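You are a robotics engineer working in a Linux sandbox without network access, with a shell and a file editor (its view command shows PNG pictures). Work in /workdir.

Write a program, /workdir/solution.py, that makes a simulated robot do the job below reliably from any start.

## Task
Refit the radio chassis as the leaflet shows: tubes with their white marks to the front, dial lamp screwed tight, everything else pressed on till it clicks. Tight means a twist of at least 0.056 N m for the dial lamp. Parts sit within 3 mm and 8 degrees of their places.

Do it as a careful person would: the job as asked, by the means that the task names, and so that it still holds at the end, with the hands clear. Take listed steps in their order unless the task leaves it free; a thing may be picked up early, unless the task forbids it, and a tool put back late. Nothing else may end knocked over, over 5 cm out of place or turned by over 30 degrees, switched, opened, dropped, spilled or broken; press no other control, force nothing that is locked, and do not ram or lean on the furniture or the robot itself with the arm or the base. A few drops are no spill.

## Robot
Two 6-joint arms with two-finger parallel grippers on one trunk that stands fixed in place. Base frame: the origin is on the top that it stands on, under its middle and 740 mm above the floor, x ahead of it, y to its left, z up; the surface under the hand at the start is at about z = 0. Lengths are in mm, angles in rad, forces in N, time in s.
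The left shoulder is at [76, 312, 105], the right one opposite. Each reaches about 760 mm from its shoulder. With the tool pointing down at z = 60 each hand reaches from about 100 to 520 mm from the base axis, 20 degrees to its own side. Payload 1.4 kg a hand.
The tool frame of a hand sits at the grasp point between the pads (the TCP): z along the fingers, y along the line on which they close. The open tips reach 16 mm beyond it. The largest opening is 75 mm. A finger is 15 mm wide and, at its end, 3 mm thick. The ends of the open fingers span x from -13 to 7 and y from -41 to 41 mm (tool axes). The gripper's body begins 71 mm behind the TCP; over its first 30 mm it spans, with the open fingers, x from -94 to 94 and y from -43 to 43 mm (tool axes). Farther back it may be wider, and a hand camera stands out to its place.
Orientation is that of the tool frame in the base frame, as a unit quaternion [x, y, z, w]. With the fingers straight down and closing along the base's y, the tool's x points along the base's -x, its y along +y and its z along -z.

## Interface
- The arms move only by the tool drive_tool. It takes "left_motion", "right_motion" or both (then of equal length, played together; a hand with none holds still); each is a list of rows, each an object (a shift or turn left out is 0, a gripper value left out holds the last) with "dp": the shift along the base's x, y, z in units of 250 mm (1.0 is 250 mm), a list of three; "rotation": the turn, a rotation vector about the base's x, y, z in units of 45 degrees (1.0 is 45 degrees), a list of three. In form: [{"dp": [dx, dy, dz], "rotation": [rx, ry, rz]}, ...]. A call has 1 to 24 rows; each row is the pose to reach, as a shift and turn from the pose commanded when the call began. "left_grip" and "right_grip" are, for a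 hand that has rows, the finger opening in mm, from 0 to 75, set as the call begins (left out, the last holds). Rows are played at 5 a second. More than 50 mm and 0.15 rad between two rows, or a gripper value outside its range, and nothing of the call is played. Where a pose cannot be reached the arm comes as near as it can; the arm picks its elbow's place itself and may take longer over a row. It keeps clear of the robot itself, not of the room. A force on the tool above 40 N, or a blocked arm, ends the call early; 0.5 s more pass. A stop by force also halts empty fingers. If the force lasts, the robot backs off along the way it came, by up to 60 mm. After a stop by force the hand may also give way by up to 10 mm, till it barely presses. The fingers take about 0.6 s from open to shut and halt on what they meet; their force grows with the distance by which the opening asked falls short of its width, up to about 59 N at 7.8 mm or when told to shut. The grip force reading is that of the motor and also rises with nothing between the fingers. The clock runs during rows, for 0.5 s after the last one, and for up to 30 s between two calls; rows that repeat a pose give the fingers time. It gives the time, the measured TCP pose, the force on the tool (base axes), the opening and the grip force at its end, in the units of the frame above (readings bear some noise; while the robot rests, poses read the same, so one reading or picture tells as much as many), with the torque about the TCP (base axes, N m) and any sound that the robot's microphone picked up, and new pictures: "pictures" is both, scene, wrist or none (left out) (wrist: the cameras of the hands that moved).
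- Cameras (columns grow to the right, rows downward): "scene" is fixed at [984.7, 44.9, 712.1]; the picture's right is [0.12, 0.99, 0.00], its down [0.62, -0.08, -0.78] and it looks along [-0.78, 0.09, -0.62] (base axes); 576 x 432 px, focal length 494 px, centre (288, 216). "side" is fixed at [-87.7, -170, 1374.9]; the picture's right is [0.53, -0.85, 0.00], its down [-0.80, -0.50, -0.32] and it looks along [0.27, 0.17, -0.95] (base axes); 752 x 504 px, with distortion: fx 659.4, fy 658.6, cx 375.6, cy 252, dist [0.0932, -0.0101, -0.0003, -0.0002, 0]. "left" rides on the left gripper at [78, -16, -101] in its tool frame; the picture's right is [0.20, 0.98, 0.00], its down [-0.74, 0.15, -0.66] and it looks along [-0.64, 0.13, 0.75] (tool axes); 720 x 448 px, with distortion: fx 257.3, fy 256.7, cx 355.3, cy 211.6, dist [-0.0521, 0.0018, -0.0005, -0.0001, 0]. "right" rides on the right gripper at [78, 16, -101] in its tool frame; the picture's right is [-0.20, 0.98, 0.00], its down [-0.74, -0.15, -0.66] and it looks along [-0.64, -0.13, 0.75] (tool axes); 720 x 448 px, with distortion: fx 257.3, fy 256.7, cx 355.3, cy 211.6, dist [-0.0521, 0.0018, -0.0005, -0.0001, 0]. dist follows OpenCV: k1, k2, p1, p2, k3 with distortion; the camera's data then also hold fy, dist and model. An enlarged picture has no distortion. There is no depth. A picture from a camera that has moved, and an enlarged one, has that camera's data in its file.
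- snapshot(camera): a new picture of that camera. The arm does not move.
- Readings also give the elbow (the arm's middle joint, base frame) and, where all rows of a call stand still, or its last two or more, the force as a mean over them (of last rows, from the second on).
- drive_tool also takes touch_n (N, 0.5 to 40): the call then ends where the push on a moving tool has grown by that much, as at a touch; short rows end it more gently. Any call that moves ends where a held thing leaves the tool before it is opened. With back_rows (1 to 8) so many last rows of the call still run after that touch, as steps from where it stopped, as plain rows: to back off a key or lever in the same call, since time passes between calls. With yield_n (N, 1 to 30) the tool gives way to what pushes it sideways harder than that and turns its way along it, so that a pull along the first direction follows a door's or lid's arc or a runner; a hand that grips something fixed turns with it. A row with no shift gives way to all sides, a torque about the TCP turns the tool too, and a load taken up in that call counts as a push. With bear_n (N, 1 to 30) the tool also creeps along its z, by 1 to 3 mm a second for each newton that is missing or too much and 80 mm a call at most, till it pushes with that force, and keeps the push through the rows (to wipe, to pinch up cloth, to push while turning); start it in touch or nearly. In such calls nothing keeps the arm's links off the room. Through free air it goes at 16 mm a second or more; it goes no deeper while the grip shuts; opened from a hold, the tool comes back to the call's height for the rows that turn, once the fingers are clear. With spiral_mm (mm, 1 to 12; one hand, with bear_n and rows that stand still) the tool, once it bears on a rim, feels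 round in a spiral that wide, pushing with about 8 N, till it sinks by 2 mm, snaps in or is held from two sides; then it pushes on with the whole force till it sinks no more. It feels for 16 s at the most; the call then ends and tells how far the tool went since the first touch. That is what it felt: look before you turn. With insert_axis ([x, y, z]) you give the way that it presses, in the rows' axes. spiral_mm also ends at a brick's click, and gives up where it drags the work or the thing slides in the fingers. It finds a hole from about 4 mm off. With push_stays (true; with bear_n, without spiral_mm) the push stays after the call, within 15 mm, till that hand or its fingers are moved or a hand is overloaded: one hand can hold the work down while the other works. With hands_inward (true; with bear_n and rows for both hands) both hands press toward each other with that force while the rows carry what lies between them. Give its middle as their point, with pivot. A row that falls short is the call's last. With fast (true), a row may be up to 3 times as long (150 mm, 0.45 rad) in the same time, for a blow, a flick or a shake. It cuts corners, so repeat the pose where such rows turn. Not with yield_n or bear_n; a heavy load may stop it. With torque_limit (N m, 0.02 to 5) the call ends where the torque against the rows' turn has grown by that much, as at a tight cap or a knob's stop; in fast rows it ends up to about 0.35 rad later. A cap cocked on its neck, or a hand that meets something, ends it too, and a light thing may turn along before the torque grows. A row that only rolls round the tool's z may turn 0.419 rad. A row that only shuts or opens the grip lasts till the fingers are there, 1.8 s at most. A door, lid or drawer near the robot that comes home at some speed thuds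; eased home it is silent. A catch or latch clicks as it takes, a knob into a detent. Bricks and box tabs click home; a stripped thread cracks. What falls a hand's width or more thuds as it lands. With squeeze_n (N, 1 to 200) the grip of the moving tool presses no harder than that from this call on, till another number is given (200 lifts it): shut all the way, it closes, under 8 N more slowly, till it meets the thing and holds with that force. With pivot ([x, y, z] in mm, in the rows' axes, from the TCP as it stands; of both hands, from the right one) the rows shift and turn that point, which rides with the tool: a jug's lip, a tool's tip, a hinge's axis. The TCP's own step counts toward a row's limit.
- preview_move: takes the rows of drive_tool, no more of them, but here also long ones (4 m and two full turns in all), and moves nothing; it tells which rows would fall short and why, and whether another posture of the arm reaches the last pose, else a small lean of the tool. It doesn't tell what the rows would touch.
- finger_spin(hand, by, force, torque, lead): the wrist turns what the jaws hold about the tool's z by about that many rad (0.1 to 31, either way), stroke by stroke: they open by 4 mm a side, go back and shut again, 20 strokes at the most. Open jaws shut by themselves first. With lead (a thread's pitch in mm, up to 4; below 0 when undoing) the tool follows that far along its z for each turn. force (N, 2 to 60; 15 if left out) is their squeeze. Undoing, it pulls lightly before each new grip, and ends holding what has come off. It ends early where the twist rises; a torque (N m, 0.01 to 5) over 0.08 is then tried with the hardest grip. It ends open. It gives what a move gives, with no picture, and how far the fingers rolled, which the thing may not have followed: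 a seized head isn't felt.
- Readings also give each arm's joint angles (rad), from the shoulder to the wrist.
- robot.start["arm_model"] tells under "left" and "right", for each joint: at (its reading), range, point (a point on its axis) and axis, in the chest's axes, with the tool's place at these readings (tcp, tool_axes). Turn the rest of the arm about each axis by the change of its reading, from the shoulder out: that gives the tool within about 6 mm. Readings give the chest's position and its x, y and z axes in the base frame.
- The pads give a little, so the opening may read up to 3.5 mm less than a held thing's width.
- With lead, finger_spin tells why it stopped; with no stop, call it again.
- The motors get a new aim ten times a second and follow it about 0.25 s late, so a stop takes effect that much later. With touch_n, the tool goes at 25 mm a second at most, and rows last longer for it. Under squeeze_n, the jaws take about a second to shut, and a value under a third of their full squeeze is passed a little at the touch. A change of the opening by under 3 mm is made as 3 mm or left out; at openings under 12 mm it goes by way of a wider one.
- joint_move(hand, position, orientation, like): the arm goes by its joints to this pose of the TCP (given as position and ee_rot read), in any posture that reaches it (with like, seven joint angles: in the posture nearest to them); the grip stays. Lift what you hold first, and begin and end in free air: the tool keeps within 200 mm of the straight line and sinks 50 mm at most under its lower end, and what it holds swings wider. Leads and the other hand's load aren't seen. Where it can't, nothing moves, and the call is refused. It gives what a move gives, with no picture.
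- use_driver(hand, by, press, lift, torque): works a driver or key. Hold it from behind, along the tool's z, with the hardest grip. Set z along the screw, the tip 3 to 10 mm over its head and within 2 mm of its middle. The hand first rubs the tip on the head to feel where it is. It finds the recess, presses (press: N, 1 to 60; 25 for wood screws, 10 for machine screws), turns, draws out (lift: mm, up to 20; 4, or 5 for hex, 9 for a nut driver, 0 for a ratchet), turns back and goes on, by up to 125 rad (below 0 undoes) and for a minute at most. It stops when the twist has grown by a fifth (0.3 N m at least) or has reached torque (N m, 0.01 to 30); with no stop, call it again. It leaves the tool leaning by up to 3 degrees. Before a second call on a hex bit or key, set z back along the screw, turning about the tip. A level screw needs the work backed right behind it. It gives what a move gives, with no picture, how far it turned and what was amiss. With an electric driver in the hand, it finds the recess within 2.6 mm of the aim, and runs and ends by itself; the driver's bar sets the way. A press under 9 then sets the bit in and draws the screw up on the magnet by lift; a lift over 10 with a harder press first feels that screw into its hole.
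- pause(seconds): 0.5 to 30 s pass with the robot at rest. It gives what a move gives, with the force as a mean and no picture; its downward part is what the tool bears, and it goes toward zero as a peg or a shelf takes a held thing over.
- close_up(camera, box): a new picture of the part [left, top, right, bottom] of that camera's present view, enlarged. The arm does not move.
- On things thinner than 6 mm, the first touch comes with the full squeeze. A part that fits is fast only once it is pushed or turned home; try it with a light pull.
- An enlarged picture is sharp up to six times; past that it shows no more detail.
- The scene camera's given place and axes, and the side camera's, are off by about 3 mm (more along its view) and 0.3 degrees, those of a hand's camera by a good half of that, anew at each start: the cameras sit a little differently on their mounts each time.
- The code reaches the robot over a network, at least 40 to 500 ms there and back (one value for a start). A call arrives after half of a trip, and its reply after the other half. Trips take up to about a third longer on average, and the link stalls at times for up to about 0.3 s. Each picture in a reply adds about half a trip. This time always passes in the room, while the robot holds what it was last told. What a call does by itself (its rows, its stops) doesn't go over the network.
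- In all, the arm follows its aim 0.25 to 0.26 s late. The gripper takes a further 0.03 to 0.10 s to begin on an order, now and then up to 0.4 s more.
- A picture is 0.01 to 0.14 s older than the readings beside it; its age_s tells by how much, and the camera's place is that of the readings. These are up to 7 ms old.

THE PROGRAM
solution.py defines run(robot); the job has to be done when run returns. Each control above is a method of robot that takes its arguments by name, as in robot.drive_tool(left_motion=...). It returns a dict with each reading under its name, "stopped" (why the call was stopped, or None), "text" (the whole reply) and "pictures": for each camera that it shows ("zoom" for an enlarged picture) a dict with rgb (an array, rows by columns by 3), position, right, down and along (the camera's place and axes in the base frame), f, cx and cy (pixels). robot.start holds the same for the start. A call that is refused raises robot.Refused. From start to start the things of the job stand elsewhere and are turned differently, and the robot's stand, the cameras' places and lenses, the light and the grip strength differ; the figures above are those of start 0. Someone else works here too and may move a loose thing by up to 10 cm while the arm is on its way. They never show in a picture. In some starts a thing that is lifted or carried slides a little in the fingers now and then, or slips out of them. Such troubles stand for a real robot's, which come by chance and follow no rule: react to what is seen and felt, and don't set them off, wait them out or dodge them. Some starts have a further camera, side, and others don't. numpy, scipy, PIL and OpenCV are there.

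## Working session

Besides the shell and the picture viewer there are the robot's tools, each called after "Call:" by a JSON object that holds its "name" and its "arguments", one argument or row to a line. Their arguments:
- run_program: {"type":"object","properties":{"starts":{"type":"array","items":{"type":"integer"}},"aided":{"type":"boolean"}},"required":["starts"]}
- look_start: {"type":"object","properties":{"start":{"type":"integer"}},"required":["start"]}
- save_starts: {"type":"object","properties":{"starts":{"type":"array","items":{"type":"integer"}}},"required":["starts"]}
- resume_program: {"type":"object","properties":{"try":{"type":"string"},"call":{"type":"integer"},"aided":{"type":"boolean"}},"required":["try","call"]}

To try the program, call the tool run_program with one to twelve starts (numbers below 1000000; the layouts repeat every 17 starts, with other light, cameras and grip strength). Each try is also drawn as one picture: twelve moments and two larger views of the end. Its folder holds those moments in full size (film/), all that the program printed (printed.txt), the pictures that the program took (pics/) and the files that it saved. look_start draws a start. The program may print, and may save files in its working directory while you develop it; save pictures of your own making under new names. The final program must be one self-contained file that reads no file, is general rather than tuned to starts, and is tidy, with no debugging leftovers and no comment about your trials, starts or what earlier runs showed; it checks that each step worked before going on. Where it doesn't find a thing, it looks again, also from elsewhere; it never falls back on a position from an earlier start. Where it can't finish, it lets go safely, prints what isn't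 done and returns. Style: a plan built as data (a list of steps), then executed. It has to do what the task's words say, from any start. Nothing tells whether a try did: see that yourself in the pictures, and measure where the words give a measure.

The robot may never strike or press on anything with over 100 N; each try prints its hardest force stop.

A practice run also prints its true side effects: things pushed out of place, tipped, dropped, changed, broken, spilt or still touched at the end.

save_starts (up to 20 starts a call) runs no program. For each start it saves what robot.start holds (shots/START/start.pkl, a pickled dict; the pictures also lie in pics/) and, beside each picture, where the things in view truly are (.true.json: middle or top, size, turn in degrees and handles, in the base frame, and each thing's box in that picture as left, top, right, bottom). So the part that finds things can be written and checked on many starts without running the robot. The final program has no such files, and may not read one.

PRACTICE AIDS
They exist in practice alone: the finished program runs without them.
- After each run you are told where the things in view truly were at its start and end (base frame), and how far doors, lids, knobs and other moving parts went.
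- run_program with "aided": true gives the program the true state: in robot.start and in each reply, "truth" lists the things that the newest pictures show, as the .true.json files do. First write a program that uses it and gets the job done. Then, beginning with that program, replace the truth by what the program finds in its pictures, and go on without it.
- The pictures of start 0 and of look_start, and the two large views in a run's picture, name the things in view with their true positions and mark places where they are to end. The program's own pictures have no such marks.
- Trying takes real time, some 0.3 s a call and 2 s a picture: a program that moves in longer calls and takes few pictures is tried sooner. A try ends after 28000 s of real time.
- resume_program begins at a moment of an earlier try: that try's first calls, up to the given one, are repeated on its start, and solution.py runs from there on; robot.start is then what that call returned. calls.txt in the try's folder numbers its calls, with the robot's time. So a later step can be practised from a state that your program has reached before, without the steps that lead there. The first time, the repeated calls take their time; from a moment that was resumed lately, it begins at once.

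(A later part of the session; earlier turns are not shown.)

```bash
cd /workdir && cat src/62_search.py src/65_plan.py
```

```text
# ---------------------------------------------------------------- finding parts in pictures

CELL = 5.0
TABLE_X, TABLE_Y = np.arange(10, 720, CELL), np.arange(-640, 740, CELL)
AROUND = spread(0, 2 * np.pi, 3 * DEG)


def colour_shares(tones, colour):
    """How likely the tones are of this colour, and how likely of the table, the felt or the wood."""
    def likelihood(name):
        mean, deviation = COLOURS[name]
        return np.exp(-0.5 * norm((tones - mean) / deviation) ** 2) / np.prod(deviation)

    own, plain = likelihood(colour), sum(likelihood(name) for name in ("table", "felt", "wood"))
    return own / (own + plain + 10), plain / (own + plain + 10)


def on_ring(part, radius, height, angles):
    points = stack(radius * np.cos(angles), radius * np.sin(angles), height)
    return apply(part.pose, points.reshape(-1, 3)).reshape(points.shape)


def colour_contrast(views, part, bodies):
    """How much more of the part's colour lies inside its outline than just outside."""
    inside, outside = [np.zeros(10)], [np.zeros(10)]
    skin = apply(part.pose, part.shape.skin(4))
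    for view in views:
        corners = skin[cv2.convexHull(np.float32(view.project(skin)), returnPoints=False)[:, 0]]
        spokes = np.linspace(corners, np.roll(corners, 1, 0), 3, endpoint=False).reshape(-1, 3) - part.middle
        for found, spoke in ((inside, 0.3 * spokes), (inside, 0.8 * spokes), (outside, spokes + 3.5 * unit(spokes))):
            points = part.middle + spoke
            found.append(colour_shares(view.tones(points[view.sees(points, bodies)]), part.spec.colour)[0])
    return np.concatenate(inside).mean() - np.concatenate(outside).mean()


def shade_contrast(views, part, bodies):
    """How well the part's tones bear out that its ends are the right way round."""
    found = [np.zeros(30)]
    for view in views:
        for *pair, change in part.spec.shades:
            points = np.array([on_ring(part, *ring, AROUND) for ring in pair])
            sight = unit(origin(view.pose) - points[1])
            facing = (sight * unit(points[1] - on_ring(part, 0, pair[1][1], AROUND))).sum(1) > 0.5
            seen = facing & view.sees(points[0], [part, *bodies]) & view.sees(points[1], bodies)
            found.append(np.diff(view.tones(points)[:, seen] @ change, axis=0)[0])
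    return np.concatenate(found).mean()


def read_mark(views, part, bodies):
    """By what angle a tube's white mark is off its -x side, and how sure that is."""
    angles, flank = np.arange(-180, 180) * DEG, 11
    radius, height = np.array(part.spec.mark).T[..., None]
    total, weight = np.zeros(len(angles)), np.zeros(len(angles))
    for view in views:
        fit = register([view], [part], bodies, part.middle, certainty(1, 1, 0.3, 0.003, 0.003, 0.001), (1.5, 1, 0.8))
        points = on_ring(Body(part.shape, fit.move @ part.pose), radius, height, angles + np.pi)
        eye = origin(inverse(part.pose) @ view.pose)
        frontal = np.maximum(np.cos(angles + np.pi - np.arctan2(eye[1], eye[0])) - 0.55, 0) / 0.45
        sharp = view.focal[0] / norm(eye) * min(1, 2 * norm(eye[:2]) / norm(eye))
        light = ndimage.uniform_filter1d(view.tones(points)[..., 2], 7, mode="wrap")
        ridge = light - (np.roll(light, flank, 1) + np.roll(light, -flank, 1)) / 2
        seen = view.sees(points.reshape(-1, 3), bodies).reshape(light.shape) * frontal * sharp ** 2
        total, weight = total + (seen * ridge).mean(0), weight + seen.mean(0)
    score = total / (weight + 0.1)
    near = (score.argmax() + np.arange(-6, 7)) % len(angles)
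    peak = np.maximum(score[near] - 0.6 * score.max(), 1e-9)
    return wrap(angles[near[6]] + peak @ np.arange(-6, 7) * DEG / peak.sum()), total[near[6]] * (score.max() > 0.3)


class Search:
    """Looks for loose parts all over the table: colours suggest places, outlines decide."""

    def __init__(self, world, views):
        views = [copy(view).hide([apply(world.board.pose, BOARD_LABEL)], 2) for view in views]
        self.world, self.views = world, views
        x, y = grid(TABLE_X, TABLE_Y)
        self.floor = stack(x, y, world.floor(x, y))
        self.cells = self.floor + (0, 0, 14)
        self.weights, self.tones = np.zeros((len(views), len(x))), np.zeros((len(views), len(x), 3))
        usual = np.where(self.floor[:, 2:] < 1, COLOURS["table"][0], COLOURS["felt"][0])
        for view, weight, tones in zip(views, self.weights, self.tones):
            away = norm(self.cells - origin(view.pose))
            seen = (away < 560) & (self.floor[:, 2] < PLATE + 2)
            seen[seen] = view.sees(self.cells[seen], world.bodies() + world.robot)
            plain = seen & (self.floor[:, 2] < FELT + 1)
            if plain.sum() > 300:
                cast = view.cast + np.median(view.tones(self.cells[plain]) - usual[plain], 0)
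                view.cast = cast.clip((-0.1, -0.1, -0.5), (0.1, 0.1, 0.5))
            weight[seen], tones[seen] = (300 / np.maximum(away[seen], 180)) ** 3, view.tones(self.cells[seen])

    def votes(self, colour, radius):
        """How well each cell suits the middle of a patch of this colour with plain surroundings."""
        def blurred(values, width):
            return ndimage.gaussian_filter(values.reshape(len(TABLE_X), -1), width / CELL).ravel()

        free = distance_to(self.world.bodies() + self.world.robot, self.cells, 6) > 5
        weights = free * (self.floor[:, 2] < FELT + 1) * self.weights / (self.weights.sum(0) + 0.1)
        own, plain = ((share * weights).sum(0) for share in colour_shares(self.tones, colour))
        surround = blurred(plain, 2.5 * radius) / (blurred(weights.sum(0), 2.5 * radius) + 0.02)
        return blurred(own, 0.5 * radius) * np.clip(3 * surround - 0.9, 0, 1)

    def best_views(self, point):
        weights = self.weights[:, norm(self.cells[:, :2] - point[:2]) < 25].mean(1)
        return [self.views[i] for i in np.argsort(-weights)[:4] if weights[i] > 0.2 * weights.max()]

    def judge(self, kind, pose):
        """Fit a part to the pictures from this pose on, and score the result."""
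        part, others = Part(kind, pose), self.world.bodies() + self.world.robot
        part.views = self.best_views(part.middle)
        fit = register(part.views, [part], others, part.middle, self.world.freedom(part, 4), (4, 2.5, 1.5, 1))
        part.pose, support = fit.move @ pose, fit.quality * fit.count / (fit.count + 6)
        if support < 0.4:
            return 0, part
        colour, shade = colour_contrast(part.views, part, others), shade_contrast(part.views, part, others)
        return support + 0.4 * colour + 0.5 * np.clip(shade, -0.2, 0.2) + 0.08 * min(part.pose[2, 2], 0), part

    def in_racks(self, kind):
        holes = [self.world.board.pose @ shift(*at, 12) for at in RACK_HOLES.get(kind, [])]
        empty = [hole for hole in holes if distance_to(self.world.parts, origin(hole) + (0, 0, 25)) > 5]
        found = [self.judge(kind, hole) for hole in empty]
        return [(score, part) for score, part in found if score > np.mean(part.spec.showing)]

    def around(self, kind, cells):
        """The best fit of the part with its middle over one of these cells."""
        shape, views = PART_SHAPES[kind], self.best_views(self.cells[cells].mean(0))
        tilts = (0, 90, 180) if np.ptp(self.floor[cells, 2]) < 2 else (0, 28, 90, 180)
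        turns = np.vstack([turn("z", spread(0, 2 * np.pi, 14 / (1 + shape.high[2] * np.sin(tilt)))) @ turn("y", tilt)
                           for tilt in np.array(tilts) * DEG]) @ shift(z=-shape.high[2] / 2)
        turns = shift(z=-apply(turns, shape.skin(4))[..., 2].min(1)) @ turns
        poses = (shift(*self.floor[cells].T)[:, None] @ turns).reshape(-1, 4, 4)
        totals, counts = sum((np.array(edge_scores(view, shape, poses, 2, 2)) for view in views), np.zeros((2, 1)))
        scores, found = totals / (counts + 10 * len(views) + 1) + np.zeros(len(poses)), []
        for _ in range(4):
            best = poses[scores.argmax()]
            found.append(self.judge(kind, best))
            scores[poses[:, :3, 2] @ best[:3, 2] > np.cos(25 * DEG)] = -np.inf
        _, part = max(found, key=lambda candidate: candidate[0])
        if lean(part.pose) > 45 * DEG:
            found.append(self.judge(kind, part.pose @ shift(z=2 * shape.belly) @ turn("x", np.pi)))
        return max(found, key=lambda candidate: candidate[0])

    def on_table(self, kind):
        radius, _, length = PART_SHAPES[kind].high
        votes, found = self.votes(KINDS[kind].colour, radius), []
        for _ in range(self.world.missing(kind) + 3):
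            if votes.max() < 0.2:
                break
            away = norm(self.cells[:, :2] - self.cells[votes.argmax(), :2])
            score, part = self.around(kind, np.flatnonzero((away < length / 2 + 6) & (votes > 0.4 * votes.max())))
            votes[away < radius + 5] = 0
            if score > part.spec.showing[0]:
                votes[distance_to([part], self.cells, 11) < 10] = 0
                found.append((score, part))
        return found

    def on_chassis(self, kind):
        """A part that has slipped out of the fingers may stand loosely on a place, or lie between the places."""
        world, spec = self.world, KINDS[kind]
        cells = np.flatnonzero((distance_to([world.chassis], self.floor, 2) < 1) & (np.abs(self.floor[:, 2] - 54) < 8))
        found = [self.around(kind, strip) for strip in np.array_split(cells[self.cells[cells, 1].argsort()], 6)]
        found = [(score, part) for score, part in found if part.share_within(world.bodies(), -1.5) < 0.03]
        found += [self.judge(kind, shift(z=height) @ world.seat(kind, place))
                  for place in PLACES[kind] for height in np.linspace(2, spec.gates[-1] - spec.seat, 3)]
        return [(score, part) for score, part in found if score > np.mean(spec.showing)]

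    def find(self, kind):
        """Add the missing parts of this kind to the world; tell how many are still missing."""
        world = self.world
        for candidates in [self.in_racks, self.on_table] + [self.on_chassis] * (kind in world.dropped):
            for _, part in sorted(candidates(kind) if world.missing(kind) else [], key=lambda found: -found[0]):
                if world.missing(kind) and part.share_within(world.parts, 0.5) < 0.25:
                    world.parts.append(part)
        return world.missing(kind)

    def again(self, part):
        """Find a known part anew close to where it was; tell whether it is there."""
        self.world.parts.remove(part)
        cells = np.flatnonzero(norm(self.cells[:, :2] - part.middle[:2]) < 13)
        (kept, same), (score, other) = self.judge(part.kind, part.pose), self.around(part.kind, cells)
        self.world.parts.append(part)
        if kept + 0.05 > score:
            score, part.pose = kept, same.pose
        else:
            part.pose, part.keyed = other.pose, False
        return score > part.spec.showing[1]

    def confirms(self, part):
        """False if the views show a part's place well and the part is not in it."""
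        views = [view for view in self.views if norm(origin(view.pose) - part.middle) < 380]
        fit = register(views, [part], self.world.bodies(part) + self.world.robot, part.middle,
                       self.world.freedom(part, 3), (3, 2, 1.5, 1))
        return fit.quality > 0.35 or fit.count < 30

    def worth_a_look(self, kinds, near, tried):
        """A point where a missing part's colour shows, or else one that the views have not shown well."""
        lack = (self.floor[:, 2] < PLATE + 2) / (1 + (2 * self.weights.sum(0)) ** 2)
        lack = ndimage.gaussian_filter(lack.reshape(len(TABLE_X), -1), 45 / CELL, mode="constant").ravel()
        appeal = 0.6 * lack / (1 + norm(self.cells[:, :2] - near[:2]) / 200)
        appeal += np.max([self.votes(KINDS[kind].colour, PART_SHAPES[kind].high[0]) for kind in kinds], 0)
        for point in tried:
            appeal *= 1 - 0.75 * np.exp(-(norm(self.cells - point) / 70) ** 2)
        return self.cells[appeal.argmax()]
# ---------------------------------------------------------------- choosing grasps and paths

PITCHES = np.arange(-140, 141, 10) * DEG  # between the tool and the part's axis; above 0 the camera sees its side
SPINS = np.arange(24) * 15 * DEG
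FINGER_GAP = 5  # room between an open finger and the part
CARRY_COST, RESCUE_COST = 4.0, 12.0

Carry = namedtuple("Carry", "arm hold grasp seat goal final cost")
NO_CARRY = Carry(*[None] * 6, np.inf)

# poses: a place, by the part's turn about its own axis; ahead: the cost of the carries that follow from there.
# costs: that and the cost of each grasp there; fair: a total cost at which no later station is worth trying.
Station = namedtuple("Station", "poses final costs ahead fair")


def grasp_at(height, depth, pitch, spin):
    return turn("z", spin) @ shift(z=height) @ turn("y", -pitch) @ HAND_DOWN @ shift(z=-depth)


@lru_cache(None)
def grasps(kind):
    """The tool's poses in a part's frame, by hold, pitch and spin."""
    height, depth, _ = np.array(KINDS[kind].holds).T[:, :, None, None]
    return grasp_at(height, depth, PITCHES[:, None], SPINS)


def lift_of(part, pose):
    """How far above this pose the part, or the open hand around it, starts and ends a journey."""
    if lean(pose) > 45 * DEG:
        return 42
    z = origin(pose)[2]
    return max(part.shape.high[2] - part.spec.holds[0][0] + 25, (z > PLATE - 3) * (part.spec.gates[0] + 20 - z))


def hand_costs(arm, world, part, poses, holding, opening, push=0):
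    """How awkward it is to hold the part at these poses with these grasps; infinite where it cannot be done."""
    tools = poses @ holding
    lift = lift_of(part, poses.reshape(-1, 4, 4)[0])
    (q, _), room = arm.solve(np.array([tools, backed_off(tools, lift)]))
    pressing = q + deflection(q, origin(inverse(holding)), (0, 0, -push))
    room = np.minimum(room.min(0), joint_room(pressing) + 0.04)
    usable = (room > (0.01 if arm.load else 0.04)) & (tools[:, 2, 2] < -0.3)
    usable &= lag(q, pressing) < 1.15 * MOST_LAG
    costs = np.where(usable, 0.5 * (1 + tools[:, 2, 2]) + (np.maximum(0.25 - room, 0) / 0.2) ** 2, np.inf)
    costs += (np.maximum(lag(q, pressing) - 85, 0) / 20) ** 2 + world.mistrust(arm, tools)
    if usable.any():
        gap = arm.clearance(q[usable], world.bodies(part), opening, enough=8)
        tightness = 2 * (1 - gap / 8) ** 2 + 1.5 * np.maximum(2 - gap, 0)
        costs[usable] += np.where(gap > (-2.5 if arm.load else 0), tightness, np.inf)
    return costs


def grasp_costs(arms, world, part, pose, seating=False):
    """The cost of each grasp at this pose: by the part's turn about its own axis, arm, hold, pitch and spin."""
    table = grasps(part.kind)
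    costs = np.full((len(arms), *table.shape[:3]), np.inf, np.float32)
    for arm, arm_costs in zip(arms, costs):
        for hold, (_, _, width) in enumerate(part.spec.holds):
            down = (pose @ table[hold])[..., 2, 2] < -0.3
            arm_costs[hold][down] = 0.2 * hold + hand_costs(
                arm, world, part, pose, table[hold][down], width + 2 * FINGER_GAP, seating * part.spec.push)
    costs += seating * ((PITCHES[:, None] - 15 * DEG) / (25 * DEG)) ** 2
    return np.stack([np.roll(costs, -k, -1) for k in range(len(SPINS))])


def stations(arms, world, part, seat, due):
    """Where the part may be brought: its seat if it is due, then places to take it anew, ever more carries away."""
    table = grasp_costs(arms, world, part, seat, True)[:1 if part.keyed else None]
    if np.isinf(table).all():
        raise Setback(f"no hand has room at the place of the {part.spec.name}")
    if due:
        yield Station(seat @ turn("z", SPINS[:len(table)]), origin(seat)[2] > RACK, table, 0, CARRY_COST + 2)
    onward = table.min(0)
    for carries, rests in enumerate([world.upright_rests, world.lying_rests, world.upright_rests], 1):
        before, rests = onward, rests(part)
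        detours = [(norm(origin(rest) - part.middle) + norm(origin(rest) - origin(seat))) / 1000 for rest in rests]
        for tried, i in enumerate(np.argsort(detours), 1):
            table = grasp_costs(arms, world, part, rests[i])
            ahead = (table + before).min((1, 2, 3, 4)) + CARRY_COST + detours[i]
            table += ahead.reshape(-1, 1, 1, 1, 1)
            onward = np.minimum(onward, table.min(0))
            fair = CARRY_COST * carries + (1 + 0.1 * tried if tried < len(rests) else CARRY_COST + 2)
            yield Station(rests[i] @ turn("z", SPINS), False, table, ahead, fair)


def plan_carry(arms, world, part, seat, due):
    """The next carry on the part's way to its seat."""
    picking, best = grasp_costs(arms, world, part, part.pose)[0], NO_CARRY
    for station in stations(arms, world, part, seat, due) if np.isfinite(picking).any() else []:
        costs = picking + station.costs
        spin, arm, *grasp = np.unravel_index(costs.argmin(), costs.shape)
        if costs.min() < best.cost:
            best = Carry(arms[arm], part.spec.holds[grasp[0]], grasps(part.kind)[tuple(grasp)], seat,
                         station.poses[spin], station.final, costs.min())
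        if best.cost < station.fair:
            break
    return best


def rescue_costs(arm, world, part, span, twist, samples):
    """The grasps for rows of height, depth, pitch, spin and offset between the fingers, and what each costs."""
    height, depth, pitch, spin, offset = samples.T
    centred = grasp_at(height, depth, pitch, spin) @ turn("z", twist)
    tools, table, costs = part.pose @ centred, centred @ shift(y=offset), np.full(len(samples), np.inf)
    fair = np.flatnonzero((tools[:, 2, 2] < -0.5) & (np.abs(tools[:, 2, 1]) < 0.6))[:4000]
    if len(fair):
        fingers = apply(centred[fair], finger_points(span)).reshape(-1, 3)
        closing = part.shape.distance(fingers, 1).reshape(len(fair), -1).min(1) > -0.8
        costs[fair] = hand_costs(arm, world, part, part.pose, table[fair], span + 2 * FINGER_GAP)
        costs[fair[~closing]] = np.inf
    costs += (np.maximum(depth - 6, 0) / 4) ** 2 + (offset / 5) ** 2 + (height / part.shape.high[2] - 0.6) ** 2
    return table, costs


def plan_rescue(arms, world, part, seat):
    """Any grasp that gets a part out of a tight place: with the fingertips, by wedging it aside, or end to end."""
    length, random, best = part.shape.high[2], np.random.default_rng(len(world.failed_tools)), NO_CARRY
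    ways = [(width, 0, (low, 2, PITCHES[0], -4, -8), (high, 14, PITCHES[-1], 4, 8))
            for width, low, high in part.spec.barrels]
    ways += [(length, twist * DEG, (length / 2, 2, 60 * DEG, -4, -2), (length / 2, 13, 100 * DEG, 4, 2))
             for twist in (90, -90) if length < 45]
    for arm, (span, twist, low, high) in product(arms, ways):
        samples = random.uniform(low, high, (30000, 5))
        for scatter in np.outer((0.08, 0.03, 0), np.subtract(high, low)):
            table, costs = rescue_costs(arm, world, part, span, twist, samples)
            i = costs.argmin()
            if RESCUE_COST + costs[i] < best.cost:
                best = Carry(arm, (*samples[i, :2], span), table[i], seat, None, False, RESCUE_COST + costs[i])
            samples = random.normal(samples[i], scatter * (1, 2, 0.5, 0.5, 2), (800, 5)).clip(low, high)
    return best


def replan_carry(arms, world, carry):
    """The carry, with another goal if it has none or the part has slid so that its goal is out of reach."""
    def costs(goals, final):
        return hand_costs(arm, world, part, goals, arm.grasp, carry.hold[2] + 2 * FINGER_GAP, final * part.spec.push)

    arm, part, best = carry.arm, carry.arm.load, NO_CARRY
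    if carry.goal is not None and np.isfinite(costs(carry.goal[None], carry.final)).all():
        return carry
    for station in stations(arms, world, part, carry.seat, carry.final):
        total = costs(station.poses, station.final) + np.minimum(station.ahead, 2 * RESCUE_COST)
        if total.min() < best.cost:
            best = carry._replace(goal=station.poses[total.argmin()], final=station.final, cost=total.min())
        if best.cost < station.fair:
            break
    if best is NO_CARRY:
        raise Setback(f"there is no place in reach for the {part.spec.name}")
    return best


def plan_twist(arms, world, part):
    """The arm and the first grasp of the longest stroke about the part's axis, and the angle of that stroke."""
    hold, options = part.spec.holds[-1], []
    for arm in arms:
        for holding in grasps(part.kind)[-1, np.abs(PITCHES - 5 * DEG) < 20 * DEG]:
            ends = hand_costs(arm, world, part, part.pose, holding, hold[2] + 2 * FINGER_GAP)
            q, room = arm.solve(part.pose @ holding)
            free = (room > 0.07) & (arm.clearance(q, world.bodies(part), hold[2] + 20) > 3)
            for first, steps in zip(*grid(np.flatnonzero(np.isfinite(ends)), np.arange(2, 13))):
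                way = (first - np.arange(steps + 1)) % len(SPINS)
                if free[way].all() and np.abs(np.diff(q[way, 5])).max() < 1:
                    cost = ends[way[[0, -1]]].mean() + 24 / steps + 40 * (1 + holding[0, 2, 2])
                    options.append((Carry(arm, hold, holding[first], part.pose, part.pose, True, cost), SPINS[steps]))
    if not options:
        raise Setback(f"no hand has room to turn the {part.spec.name}")
    return min(options, key=lambda option: option[0].cost)


def plan_path(arm, bodies, goal, opening):
    """Straight legs in joint space from where the arm is to the goal, as clear of everything as can be."""
    def ways_out(q):
        up, way = grid((30, 70, 120, 180), (0, 1, 2))
        x, y = 70 * np.array([(0, 0), (-np.cos(q[0]), -np.sin(q[0])), (1, 0)])[way].T
        lifted = arm.solve(shift(x, y, up) @ arm.trim @ arm.model.tool(q))[0].clip(JOINT_LOW + 0.09, JOINT_HIGH - 0.09)
        lifted[:, 2] = np.maximum(lifted[:, 2], STRETCHED - 0.1)
        return [*lifted, np.r_[q[0], arm.rest[1:5], q[5]]]

    def dense(i, j):
        return np.linspace(stops[i], stops[j], lengths[i, j])

    def shortfall(path):
        away = norm(origin(arm.model.tool(path))[:, None] - end_points)
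        wanted = np.minimum((end_gaps - 2 + 0.25 * away).min(1), 16)
        return max(0, (wanted - arm.clearance(path, bodies, opening, grasp)).max())

    stops, grasp = np.array([arm.q, goal, *ways_out(arm.q), *ways_out(goal)]), arm.grasp if arm.load else None
    end_points, end_gaps = origin(arm.model.tool(stops[:2])), arm.clearance(stops[:2], bodies, opening, grasp)
    lengths = 2 + (np.abs(stops[:, None] - stops) @ JOINT_LEVERS / 14).astype(int)
    costs, shortfalls = lengths + 3.0, {}
    while True:
        before = dijkstra(costs, indices=0, return_predecessors=True)[1]
        route = [(before[1], 1)]
        while route[0][0]:
            route.insert(0, (before[route[0][0]], route[0][0]))
        if all(leg in shortfalls for leg in route):
            break
        for leg in set(route) - set(shortfalls):
            shortfalls[leg] = shortfalls[leg[::-1]] = shortfall(dense(*leg))
            costs[leg] = costs[leg[::-1]] = costs[leg] + 20 * shortfalls[leg] * (1 + shortfalls[leg])
    if max(shortfalls[leg] for leg in route) > 12:
        raise Setback("there is no free path")
    return [dense(*leg) for leg in route]


def plan_viewpoint(arm, world, unseen, target, distance, way, earlier):
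    """The cost and the joint angles of a look at the target about this way, unlike the earlier views."""
    bearing, tilt, roll, scale = grid(spread(0, 2 * np.pi, 0.5), np.arange(0, 61, 12) * DEG,
                                      spread(0, 2 * np.pi, 0.4), (0.8, 1, 1.25))
    tools = turn("z", bearing) @ turn("y", -tilt) @ turn("z", roll - bearing) @ HAND_DOWN
    cameras = tools @ arm.model.camera_mount()
    sight = rotate(cameras, unit(np.array([[0, -0.35, 1]])))[:, 0]
    tools[:, :3, 3] = target - distance * scale[:, None] * sight - origin(cameras)
    q, room = arm.model.joints(tools)
    cost = 3 * (1 - sight @ unit(np.array(way))) + np.abs(scale - 1) + 0.15 * np.abs(q - arm.q).max(1)
    cost, bodies = cost + world.mistrust(arm, tools), world.bodies()
    for view in earlier:
        cost += 1.5 * np.exp(-(norm(unit(target - origin(view.pose)) - sight) / 0.35) ** 2)
    best = np.argsort(np.where(room > 0.1, cost, np.inf))[:min(300, (room > 0.1).sum())]
    if len(best):
        rays = target - sight[best, None] * np.linspace(0.2 * distance, 0.8 * distance, 16)[:, None]
        free = arm.clearance(q[best], [*bodies, *unseen], 75) > 15
        free &= distance_to([*bodies, arm.robot], rays, 4).min(1) > 3
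        if free.any():
            return cost[best[free][0]], q[best[free][0]]
    return np.inf, None
```

```bash
cd /workdir && cat src/70_sight.py src/75_scout.py src/90_plan.py
```

```text
# ---------------------------------------------------------------- looking

WIDE = (6, 4, 2.5, 1.5, 1, 0.8)
CLOSE = (3, 2, 1.5, 1, 0.8)
POOR_FIT = 0.35


class Eyes:
    """Takes pictures and keeps the arms and the world in step with them."""

    def __init__(self, link, world):
        self.link, self.world = link, world

    def picture(self, camera):
        picture = self.link.call("snapshot", camera=camera)["pictures"][camera]
        return View(picture, camera_pose(picture))

    def look(self, arm):
        """A view from the hand's camera, placed by the edges of the board and the chassis."""
        view, model = self.picture(arm.side), arm.model
        tool = model.tool(arm.q, arm.strain)
        view.pose, view.posture = tool @ model.camera_mount(), (arm, arm.q, arm.strain)
        view.hide([apply(tool, hull) for hull in hand_hulls(arm.opening)], 3)
        doubt = model.uncertainty(arm.q, arm.strain)
        if np.diag(doubt)[3:].max() > 0.012 ** 2:
            turns = stack(*grid(spread(-0.135, 0.135, 0.01), spread(-0.135, 0.135, 0.01), spread(-0.075, 0.075, 0.03)))
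            moves = motion(np.c_[0 * turns, rotate(view.pose, turns)], origin(view.pose))
            scores = sum(edge_scores(view, mark.shape, moves @ mark.pose, 1.5, 3)[0] for mark in self.world.radio)
            self.place(view, inverse(moves[scores.argmax()]) @ view.pose, certainty(10, 10, 10, 0.06, 0.06, 0.06))
        else:
            self.place(view, view.pose, np.linalg.inv(9 * doubt))
        arm.trim = view.pose @ inverse(model.tool(arm.q, arm.strain) @ model.camera_mount())
        if arm.load:
            arm.load.pose = arm.tool @ inverse(arm.grasp)
        return view

    def place(self, view, guess, prior):
        """Find the view's pose from a guess, and let its arm learn from it."""
        (arm, q, strain), world = view.posture, self.world
        others = [*world.parts, world.leaflet, arm.robot]
        fit = register([view.moved(guess)], world.radio, others, origin(guess), prior, WIDE)
        if fit.quality > 0.45 and fit.count > 40:
            view.pose = inverse(fit.move) @ guess
            arm.model.learn(q, strain, view.pose, fit.information)
            arm.robot.pose = shift(*arm.model.terms[18:20])
        return fit

    def recalibrate(self, views):
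        """Correct the board's pose beside the chassis, and then the views and what the arms have learnt."""
        (board, chassis), loose = self.world.radio, certainty(8, 8, 8, 0.03, 0.03, 0.03)
        information, pull, about = certainty(10, 10, 0.01, 1e-5, 1e-5, 0.03), np.zeros(6), origin(board.pose)
        for view in views:
            view.posture[0].model.fixes.clear()
            fits = [register([view], [body], self.world.radio, about, loose, WIDE) for body in (chassis, board)]
            if min(fit.quality for fit in fits) > 0.45:
                weight = np.linalg.inv(sum(np.linalg.inv(fit.information + loose) for fit in fits))
                information += weight
                pull += weight @ difference(*[fit.move @ board.pose for fit in fits])
        board.pose = flattened(motion(np.linalg.solve(information, pull), about) @ board.pose)
        for view in views:
            self.place(view, view.pose, loose)

    def refit(self, part, views, prior, about=None):
        """Correct a part's pose if the views show it there; tell whether they do."""
        about = part.middle if about is None else about
        fit = register(views, [part], self.world.bodies(part), about, prior, CLOSE)
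        if fit.quality > POOR_FIT:
            part.pose = fit.move @ part.pose
        return fit.quality > POOR_FIT or fit.count < 12

    def check(self, part, view):
        """Correct where a resting part is; its height and its distance are better known than one view could tell."""
        sight = np.r_[unit(origin(view.pose) - part.middle), 0, 0, 0]
        prior = certainty(2.5, 2.5, 0.1, 0.004, 0.004, 0.03 * np.sin(lean(part.pose)) + 0.001)
        if not self.refit(part, [view], prior + np.outer(sight, sight) / 0.25 ** 2):
            part.inspected = False
            raise Setback(f"the {part.spec.name} is not where it was")

    @staticmethod
    def slip_prior(tool):
        """A part slides downward in the fingers, or turns about the line on which they close."""
        return certainty(0.4, 0.4, 1.2, 1, 1, 1) + certainty(9, 0.7, 9, 0.004, 0.012, 0.004, axes=tool)

    def check_load(self, arm):
        """Look at the held part and correct the grasp."""
        view, part = self.look(arm), arm.load
        if arm.empty:
            raise Setback(f"the {part.spec.name} has left the fingers")
        part.views = [view] + [old.moved(view.pose) for old in part.views[:1]]
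        part.pose = arm.tool @ inverse(arm.first_grasp)
        self.refit(part, part.views, self.slip_prior(arm.tool), origin(arm.tool))
        arm.grasp = inverse(part.pose) @ arm.tool

    def better_grasp(self, arm, rival=None):
        """A grasp, this one or any, that the last view of the held part shows much better than the known one."""
        part, view, tool = arm.load, arm.load.views[0], arm.tool
        if rival is None:
            x, z, pitch = grid(spread(-21, 21, 2), spread(-21, 21, 2), spread(-1.6, 1.6, 0.07))
            poses = tool @ shift(x, 0, z) @ turn("y", pitch) @ inverse(arm.grasp)
            totals, counts = edge_scores(view, part.shape, poses, 2, 2)
            sideways = norm(rotate(tool, stack(x, 0, z))[:, :2])
            rival = inverse(poses[(totals / (counts + 10) - 0.003 * sideways - 0.03 * np.abs(pitch)).argmax()]) @ tool
        poses = tool @ inverse(np.array([arm.grasp, rival]))
        fits = [register([view], [Body(part.shape, pose)], self.world.bodies(part), origin(tool),
                         self.slip_prior(tool) / 4, CLOSE) for pose in poses]
        known, other = (fit.quality * fit.count / (fit.count + 10) for fit in fits)
        return inverse(fits[1].move @ poses[1]) @ tool if other > max(known + 0.1, POOR_FIT) else None
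# ---------------------------------------------------------------- moving about and finding things

CEILING = Body(Shape().block((0, -900, 0), (900, 900, 125)), np.eye(4))  # no loose part stands higher
BEHIND_BOARD = Shape().block((145, -900, 0), (600, 900, 270), slope=LEAFLET_SLOPE)  # where the leaflet may be
SURVEY = {"left": [(0, 100, 49), (0, -20, 49), (20, 330, 30), (-20, 300, 30), (-190, 150, 0), (170, 200, 0)],
          "right": [(0, -100, 49), (0, -150, 30), (0, -320, 9), (-170, -300, 0), (170, -330, 0), (-190, -80, 0),
                    (170, -60, 0)]}  # points of the board's frame


class Arms(list):
    """Both arms: one works while the other is parked."""

    def __init__(self, link, world):
        super().__init__(Arm(link, side) for side in SIDES)
        self.world = world

    def swing(self, arm, q, opening, unseen):
        bodies = [*self.world.bodies(arm.load), *unseen]
        self.world.failed_tools.append((arm, arm.model.tool(q)))
        arm.follow(plan_path(arm, bodies, q, opening or arm.opening), FAST, grip=opening)
        self.world.failed_tools.pop()

    def park(self, unseen=(), but=None):
        for arm in self:
            if arm is not but and not arm.parked:
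                self.swing(arm, arm.rest, None, unseen)

    def travel(self, arm, q, opening=None, unseen=()):
        self.park(unseen, arm)
        self.swing(arm, q, opening, unseen)


class Scout:
    """Finds the things on the table and keeps track of the loose parts."""

    def __init__(self, arms, eyes, world):
        self.arms, self.eyes, self.world = arms, eyes, world
        self.tried = []  # where it has looked in vain for what is missing

    def view_of(self, target, distance, way=(0, 0, -1), earlier=(), unseen=(), arms=None):
        """A list with a new view of the target; it is empty if no arm can get one."""
        options = [(*plan_viewpoint(arm, self.world, unseen, target, distance, way, earlier), arm)
                   for arm in arms or self.arms]
        _, q, arm = min(options, key=lambda option: option[0])
        if q is None:
            return []
        self.arms.travel(arm, q, 75, unseen)
        return [self.eyes.look(arm)]

    def find_radio(self):
        """Locate the board and the chassis from afar; return the view that shows them best."""
        def located(camera):
            view = self.eyes.picture(camera)
            return locate_radio(view, self.world), view, self.world.board.pose, self.world.chassis.pose

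        self.arms.park([CEILING])
        found = [located(camera) for camera in self.eyes.link.robot.start["pictures"] if camera not in SIDES]
        for arm in self.arms:
            if max(quality for quality, *_ in found) < POOR_FIT:
                self.arms.travel(arm, arm.rest * (-0.3, 1, 1, 1, 1, 1), unseen=[CEILING])
                found.append(located(arm.side))
        _, view, self.world.board.pose, self.world.chassis.pose = max(found, key=lambda result: result[0])
        return view

    def survey(self):
        """Find the radio, the leaflet and the parts."""
        world, views = self.world, []
        overview = self.find_radio()
        unseen = [CEILING, Body(BEHIND_BOARD, world.board.pose)]
        for arm in self.arms:
            arm.model.forget()
            for count, target in enumerate(np.array(SURVEY[arm.side], float), 1):
                views += self.view_of(apply(world.board.pose, target), 290, earlier=views, unseen=unseen, arms=[arm])
                if count in (2, len(SURVEY[arm.side])):
                    self.eyes.recalibrate(views)
            if len(arm.model.fixes) < 3:
                raise Setback("the radio was not found")
        world.leaflet.pose = locate([overview, *views], [world.leaflet.shape], world.board.pose @ shift(210),
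                                    (110, 330, 0.4), 10)
        settle([overview, *views], world.leaflet, world.radio)
        self.seek(views, KINDS, origin(world.board.pose))

    def seek(self, views, kinds, near):
        """Look around, beginning near this point, until no part of these kinds is missing."""
        for _ in range(12):
            search = Search(self.world, views)
            kinds = [kind for kind in kinds if search.find(kind)]
            if not kinds:
                return self.tried.clear()
            self.tried.append(search.worth_a_look(kinds, near, self.tried))
            views = views + self.view_of(self.tried[-1], 260, earlier=views, unseen=[CEILING])

    def inspect(self, part):
        """Look at a loose part from close by, and at whether its neighbours are still where they were."""
        if lean(part.pose) > 60 * DEG:
            bearings = heading(part.pose @ turn("y", -90 * DEG)) + np.array([0, 180]) * DEG
        elif part.spec.mark:
            bearings = heading(part.pose) + np.array([-20, 20]) * DEG
        else:
            bearings = np.array([-50, 50]) * DEG
        views = []
        for bearing in bearings + (0, 90, -90, 180)[part.inspections % 4] * DEG:
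            way = np.cos(bearing), np.sin(bearing), -1 if part.spec.mark else -1.5
            views += self.view_of(part.middle, 210, way, views)
        part.inspections += 1
        search = Search(self.world, views)
        lost = [other for other in self.world.loose() if other is not part and not search.confirms(other)]
        if not search.again(part):
            lost.append(part)
        elif part.spec.mark and lean(part.pose) < 20 * DEG:
            angle, sureness = read_mark(views, part, self.world.bodies(part))
            if sureness > 0.12:
                part.pose, part.keyed = part.pose @ turn("z", angle), True
            part.inspected = part.keyed
        else:
            part.inspected = True
        if lost:
            self.world.parts[:] = [other for other in self.world.parts if other not in lost]
            self.seek(views, {other.kind for other in lost}, lost[-1].middle)
# ---------------------------------------------------------------- the plan

Step = namedtuple("Step", "text action arguments")


def fitting(verb, kind):
    return [Step(f"{verb} {KINDS[kind].name} {number} of {KINDS[kind].count}", Fitter.fit, (kind, place))
            for number, place in enumerate(PLACES[kind], 1)]


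PLAN = [
    Step("find the radio and its parts", Fitter.survey, ()),
    Step("take parts that could roll away off the board's edge", Fitter.secure, ()),
    Step("put the dial lamp into its holder", Fitter.fit, ("lamp", LAMP_HOLDER)),
    Step("screw the dial lamp tight", Fitter.tighten, ("lamp", LAMP_HOLDER)),
    *fitting("plug in", "black"),
    *fitting("plug in", "small"),
    *fitting("plug in", "large"),
    *fitting("press on", "cover"),
    *fitting("press on", "shield"),
    *fitting("press on", "knob"),
]
CLOSING = [
    Step("put down what is still held", Fitter.put_away, ()),
    Step("take the hands clear", Fitter.withdraw, ()),
]
ATTEMPTS = 10


def succeeds(fitter, step):
    for _ in range(ATTEMPTS):
        try:
            step.action(fitter, *step.arguments)
            return True
        except Exception as setback:  # whatever it was, the hand must still let go safely in the end
            print(f"Setback in '{step.text}': {setback}.")
        with suppress(Setback):
            fitter.recover()
    return False


def run(robot):
    fitter, undone = Fitter(robot), list(PLAN)
    while undone and succeeds(fitter, undone[0]):
        undone.pop(0)
    undone += [step for step in CLOSING if not succeeds(fitter, step)]
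    for step in undone:
        print(f"Not done: {step.text}.")
    if not undone:
        print("The radio is refitted.")
```

```bash
cd /workdir && cat src/80_job.py
```

```text
# ---------------------------------------------------------------- handling the parts

KEY_IN_THE_WAY = 6.5  # a tube that stays higher above its seat has to be turned
WIGGLES = np.array([5, -5, 10, -10, 15, -15]) * DEG
AIMS = [(0, 0), (0, 0), (1.8, 0), (-1.8, 0), (0, 1.8), (0, -1.8)]  # beside a place, along and across the line of sight
LAMP_TWIST = 0.11  # N m beyond the wrist's own friction
LIGHT_SQUEEZE, FIRM_SQUEEZE = 12, 28  # with either, the fingers slip on the tight lamp before its thread suffers
LAMP_THREAD = 1.6 / (2 * np.pi)  # mm for each rad


def squeezed(part, height, tool):
    """A part's pose once fingers that closed on it at this height have brought it between them and square."""
    held, across, axis = apply(part.pose, np.array([0, 0, height])), tool[:3, 1], part.pose[:3, 2]
    aside, skew = (origin(tool) - held) @ across, across @ axis
    step = np.r_[across * (aside - np.clip(aside, -2, 2)), np.cross(across, axis) * skew * (abs(skew) < 0.7)]
    return motion(step, held) @ part.pose


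class Fitter:
    """Carries the parts to the chassis and makes them fast."""

    def __init__(self, robot):
        self.link, self.world = Link(robot), World()
        self.arms, self.eyes = Arms(self.link, self.world), Eyes(self.link, self.world)
        self.scout = Scout(self.arms, self.eyes, self.world)
        self.carry, self.lost_at, self.secured = None, None, []

    def survey(self):
        self.scout.survey()

    def secure(self):
        """Take away from the board's edge what the least jolt might set rolling, the most tilted first."""
        if self.carry:
            self.deliver()
        for part in sorted(self.world.loose(), key=lambda part: -abs(part.pose[2, 2])):
            if part in self.world.parts and part not in self.secured and self.world.may_roll_off(part):
                self.secured.append(part)
                self.scout.inspect(part)
                if part.inspected and self.world.may_roll_off(part):
                    self.take(part, self.plan(part, self.world.seat(part.kind, PLACES[part.kind][0]), due=False))
                    self.deliver()

    def fit(self, kind, place):
        """Bring a part of this kind to its place, setting it down and taking it anew where that is needed."""
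        for _ in range(6):
            if not self.carry:
                self.pick(kind, self.world.seat(kind, place))
            if self.deliver():
                return
        raise Setback("no grasp fits its place")

    def pick(self, kind, seat):
        for _ in range(8):
            if not self.world.loose(kind) or self.lost_at is not None:
                self.scout.seek([], [kind], origin(seat) if self.lost_at is None else self.lost_at)
                self.lost_at = None
            if not self.world.loose(kind):
                break
            carry, part = min(((self.plan(part, seat), part) for part in self.world.loose(kind)),
                              key=lambda option: option[0].cost)
            if part.inspected:
                return self.take(part, carry)
            self.scout.inspect(part)
        raise Setback(f"no {KINDS[kind].name} was found to take")

    def plan(self, part, seat, due=True):
        """A tube that has fallen over goes back to its rack first, where its mark can be read."""
        if part.spec.mark and not part.keyed and lean(part.pose) > 20 * DEG:
            seat = self.world.upright_rests(part)[0]
        carry = plan_carry(self.arms, self.world, part, seat, due)
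        if carry.cost > RESCUE_COST + CARRY_COST:
            carry = min(carry, plan_rescue(self.arms, self.world, part, seat), key=lambda carry: carry.cost)
        return carry

    def roomy_opening(self, arm, part, tool, width):
        """The opening at which the fingers have the most room between the part and its neighbours."""
        q, bodies = arm.solve(tool)[0][None], self.world.bodies(part)
        return max(np.minimum(width + 2 * np.array([3.5, FINGER_GAP, 7, 10]), 75),
                   key=lambda opening: min(arm.clearance(q, bodies, opening)[0] + 2, (opening - width) / 2))

    def reach(self, part, carry):
        """Bring the open fingers around the part."""
        arm, lift = carry.arm, lift_of(part, part.pose)
        opening = self.roomy_opening(arm, part, part.pose @ carry.grasp, carry.hold[2])
        self.arms.travel(arm, arm.solve(backed_off(part.pose @ carry.grasp, lift))[0], opening)
        arm.resync()
        self.eyes.check(part, self.eyes.look(arm))
        tool = part.pose @ carry.grasp
        arm.line(backed_off(tool, lift - 10), backed_off(tool, 1))
        self.close_in(part, carry, 2.5)

    def close_in(self, part, carry, tolerance):
        arm = carry.arm
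        for _ in range(3):
            self.eyes.check(part, self.eyes.look(arm))
            if norm(origin(arm.tool) - origin(part.pose @ carry.grasp)) < tolerance:
                break
            arm.line(part.pose @ carry.grasp, pace=SLOW)

    def take(self, part, carry):
        if np.isinf(carry.cost):
            part.inspected = False
            raise Setback(f"no hand can get at the {part.spec.name}")
        arm, (height, _, width) = carry.arm, carry.hold
        for other in self.world.loose():
            other.inspected, other.inspections = False, 0
        self.world.failed_tools.append((arm, part.pose @ carry.grasp))
        self.reach(part, carry)
        arm.grip(0, rows=2, squeeze_n=200)
        if not -6 < arm.opening - width < 4:
            raise Setback(f"the fingers did not close on the {part.spec.name}")
        view = self.eyes.look(arm)
        part.pose = squeezed(part, height, arm.tool)
        self.eyes.check(part, view)
        arm.grasp = arm.first_grasp = inverse(part.pose) @ arm.tool
        arm.load, part.views, self.carry = part, [], carry
        arm.rise(lift_of(part, part.pose))
        self.world.failed_tools.pop()

    def has_slid(self, arm):
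        """Look at the held part in free air; a slip counts if a second view, from higher up, bears it out."""
        self.eyes.check_load(arm)
        grasp = self.eyes.better_grasp(arm)
        if grasp is None:
            return False
        arm.line(shift(z=14) @ arm.tool @ turn("z", 5 * DEG))
        self.eyes.check_load(arm)
        grasp = self.eyes.better_grasp(arm, grasp)
        if grasp is not None:
            arm.grasp = arm.first_grasp = grasp
            arm.load.pose, arm.load.views = arm.tool @ inverse(grasp), arm.load.views[:1]
        return True

    def deliver(self):
        """Bring the held part to the carry's goal and let go; tell whether that was its place on the chassis."""
        arm, part = self.carry.arm, self.carry.arm.load
        for _ in range(3):
            carry = self.carry = replan_carry(self.arms, self.world, self.carry)
            self.arms.travel(arm, arm.solve(shift(z=lift_of(part, carry.goal)) @ carry.goal @ arm.grasp)[0])
            if not self.has_slid(arm):
                break
        arm.resync()
        self.carry = carry._replace(goal=None, final=False)
        self.world.failed_tools.append((arm, carry.goal @ arm.grasp))
        put = self.press_on if carry.final and part.kind != "lamp" else self.set_down
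        x, y, _ = origin(carry.goal) - origin(arm.tool @ arm.model.camera_mount())
        asides = rotate(turn("z", np.arctan2(y, x)), stack(*np.transpose(AIMS), 0))
        if not any(put(arm, shift(*aside) @ carry.goal) for aside in asides):
            raise Setback(f"the {part.spec.name} did not go home")
        self.world.failed_tools.pop()
        arm.load, self.carry = None, None
        part.pose = carry.goal if carry.final else shift(*origin(part.pose)[:2] - origin(carry.goal)[:2]) @ carry.goal
        part.fitted = part.inspected = carry.final
        arm.grip(self.roomy_opening(arm, part, arm.tool, carry.hold[2]), rows=2)
        arm.rise(lift_of(part, part.pose))
        if carry.final and not self.eyes.refit(part, [self.eyes.look(arm)], certainty(0.5, 0.5, 2, *[0.004] * 3)):
            self.doubt(part)
        return part.fitted

    def doubt(self, part):
        """Look at a fitted part from elsewhere; it counts as loose if it is not at its place."""
        place = part.middle
        self.world.dropped.add(part.kind)
        self.scout.inspect(part)
        part.fitted = part in self.world.parts and norm(part.middle - place) < 7

    def hover(self, arm, goal, height, tolerance):
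        """Hold the part just over this height, lined up so that it sinks onto its place."""
        for _ in range(3):
            arm.line(shift(z=height + 6 - origin(goal)[2]) @ goal @ arm.grasp)
            if not self.has_slid(arm):
                break
        path = jacobian(arm.q, arm.tip)[1]
        drift = path / path[2] * (height - origin(arm.load.pose)[2])
        arm.align(arm.tip, origin(goal) - drift, tolerance)

    def set_down(self, arm, goal):
        """Lower the held part onto the table or into a hole; tell whether it has got there."""
        x, y, z = origin(goal)
        rim = max(z, self.world.floor(np.array([x]), y)[0]) if lean(goal) < 45 * DEG else z
        into_hole = rim > z + 1
        self.hover(arm, goal, *((rim, 0.6) if into_hole else (rim + 3, 5)))
        arm.sink(arm.tip, rim - 2)
        arm.press(goal @ arm.grasp, 2)
        arm.relax()
        self.eyes.check_load(arm)
        return origin(arm.load.pose)[2] < (rim - 3.5 if into_hole else z + 14)

    def press_on(self, arm, goal):
        """Lower the held part onto its place and press it on; tell whether it has clicked home."""
        part, self.link.sounds = arm.load, ""
        for gate in part.spec.gates:
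            if origin(part.pose)[2] > gate - 3 or gate == part.spec.gates[-1]:
                self.hover(arm, goal, gate, 0.6 if gate == part.spec.gates[-1] else 1.2)
        arm.sink(arm.tip, part.spec.gates[-1] - 4)
        try:
            self.push_home(arm, goal)
        except Setback:
            if not self.link.clicked:
                raise
        arm.relax()
        self.eyes.check_load(arm)
        return self.link.clicked and origin(part.pose)[2] < origin(goal)[2] + 4.5

    def push_home(self, arm, goal):
        """Press harder and harder until it clicks, but not while the part stands on the rim of its place."""
        def gap():
            return origin(part.pose)[2] - origin(goal)[2]

        def push():
            arm.press(shift(z=max(gap() - 4, 0)) @ goal @ turn("z", twist) @ arm.grasp, force)

        part, twist = arm.load, 0
        for force in range(6, part.spec.push + 13, 6):
            if self.link.clicked:
                break
            push()
            if force == 12 and origin(part.pose)[2] > part.spec.gates[-1] - 1:
                break
            if force == 12 and part.keyed:
                for twist in WIGGLES[:(gap() > KEY_IN_THE_WAY) * len(WIGGLES)]:
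                    push()
                    if gap() < KEY_IN_THE_WAY:
                        break

    def stroke(self, part, carry, angle, limit=np.inf):
        """Turn the hand clockwise about the part's axis, up to this twist, and back with open fingers."""
        arm, twists = carry.arm, []
        start, screw = arm.tool, (0, 0, -LAMP_THREAD, 0, 0, -1)
        for angles in np.linspace(0, angle, 12 * round(angle / (30 * DEG))).reshape(-1, 12):
            arm.follow([arm.joints(motion(np.outer(angles, screw), origin(part.pose)) @ start)], 0.8)
            twists.append(arm.read("ft_torque")[2])
            if twists[-1] > limit:
                break
        if arm.opening < carry.hold[2] + 5:
            part.pose = shift(z=max(-LAMP_THREAD * angles[-1], part.spec.seat - origin(part.pose)[2])) @ part.pose
        arm.grip(carry.hold[2] + 20, rows=2)
        arm.follow([arm.joints(part.pose @ turn("z", np.linspace(-angles[-1], 0, 40)) @ carry.grasp)], FAST)
        self.close_in(part, carry, 1.5)
        return np.array(twists)

    def tighten(self, kind, place):
        """Run the lamp down in a light grip, then turn it in a firmer one until two strokes in a row find it tight."""
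        for part in [part for part in self.world.parts if part.kind == kind and part.fitted and not part.inspected]:
            self.doubt(part)
        if self.carry or self.world.loose(kind) or self.world.missing(kind):
            self.fit(kind, place)
        part = next(part for part in self.world.parts if part.kind == kind)
        carry, angle = plan_twist(self.arms, self.world, part)
        self.world.failed_tools.append((carry.arm, part.pose @ carry.grasp))
        self.reach(part, carry)
        friction, squeeze, tight = self.stroke(part, carry, angle).mean(), LIGHT_SQUEEZE, []
        while tight[-2:] != [True, True]:
            if len(tight) * angle > 7 * 2 * np.pi:
                raise Setback(f"the {part.spec.name} does not get tight")
            carry.arm.grip(0, rows=5, squeeze_n=squeeze)
            twists = self.stroke(part, carry, angle, friction + LAMP_TWIST) - friction
            tight.append(squeeze == FIRM_SQUEEZE and twists[-1] > LAMP_TWIST)
            if twists.mean() > LAMP_TWIST / 3 or len(tight) * angle > 3.5 * 2 * np.pi:
                squeeze = FIRM_SQUEEZE
        self.world.failed_tools.pop()
        carry.arm.rise(lift_of(part, part.pose))

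    def recover(self):
        """Lift the working hand clear, with its part if it still has one."""
        for arm in self.arms:
            if arm.load and arm.empty:
                self.world.parts.remove(arm.load)
                self.world.dropped.add(arm.load.kind)
                self.lost_at, arm.load, self.carry = arm.load.middle, None, None
            if not arm.parked:
                arm.aim = leading(arm.q, 0)
                arm.resync()
                if not arm.load:
                    arm.grip(min(arm.opening + 14, 75), rows=2)
                if origin(arm.tool)[2] < 170:
                    arm.rise(40)

    def put_away(self):
        """Set down at a free place what is still held."""
        if self.carry:
            self.carry = self.carry._replace(goal=None, final=False)
            self.deliver()

    def withdraw(self):
        """Take both hands away; a part that has found no place is lowered onto what is under it."""
        if self.carry:
            arm, part = self.carry.arm, self.carry.arm.load
            with suppress(Setback):
                for _ in range(8):
                    gap = distance_to(self.world.bodies(part), apply(part.pose, part.shape.skin(8))).min()
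                    arm.line(shift(z=-max(gap, 0)) @ arm.tool, pace=SLOW)
            arm.load, self.carry = None, None
            self.recover()
        self.arms.park()
```

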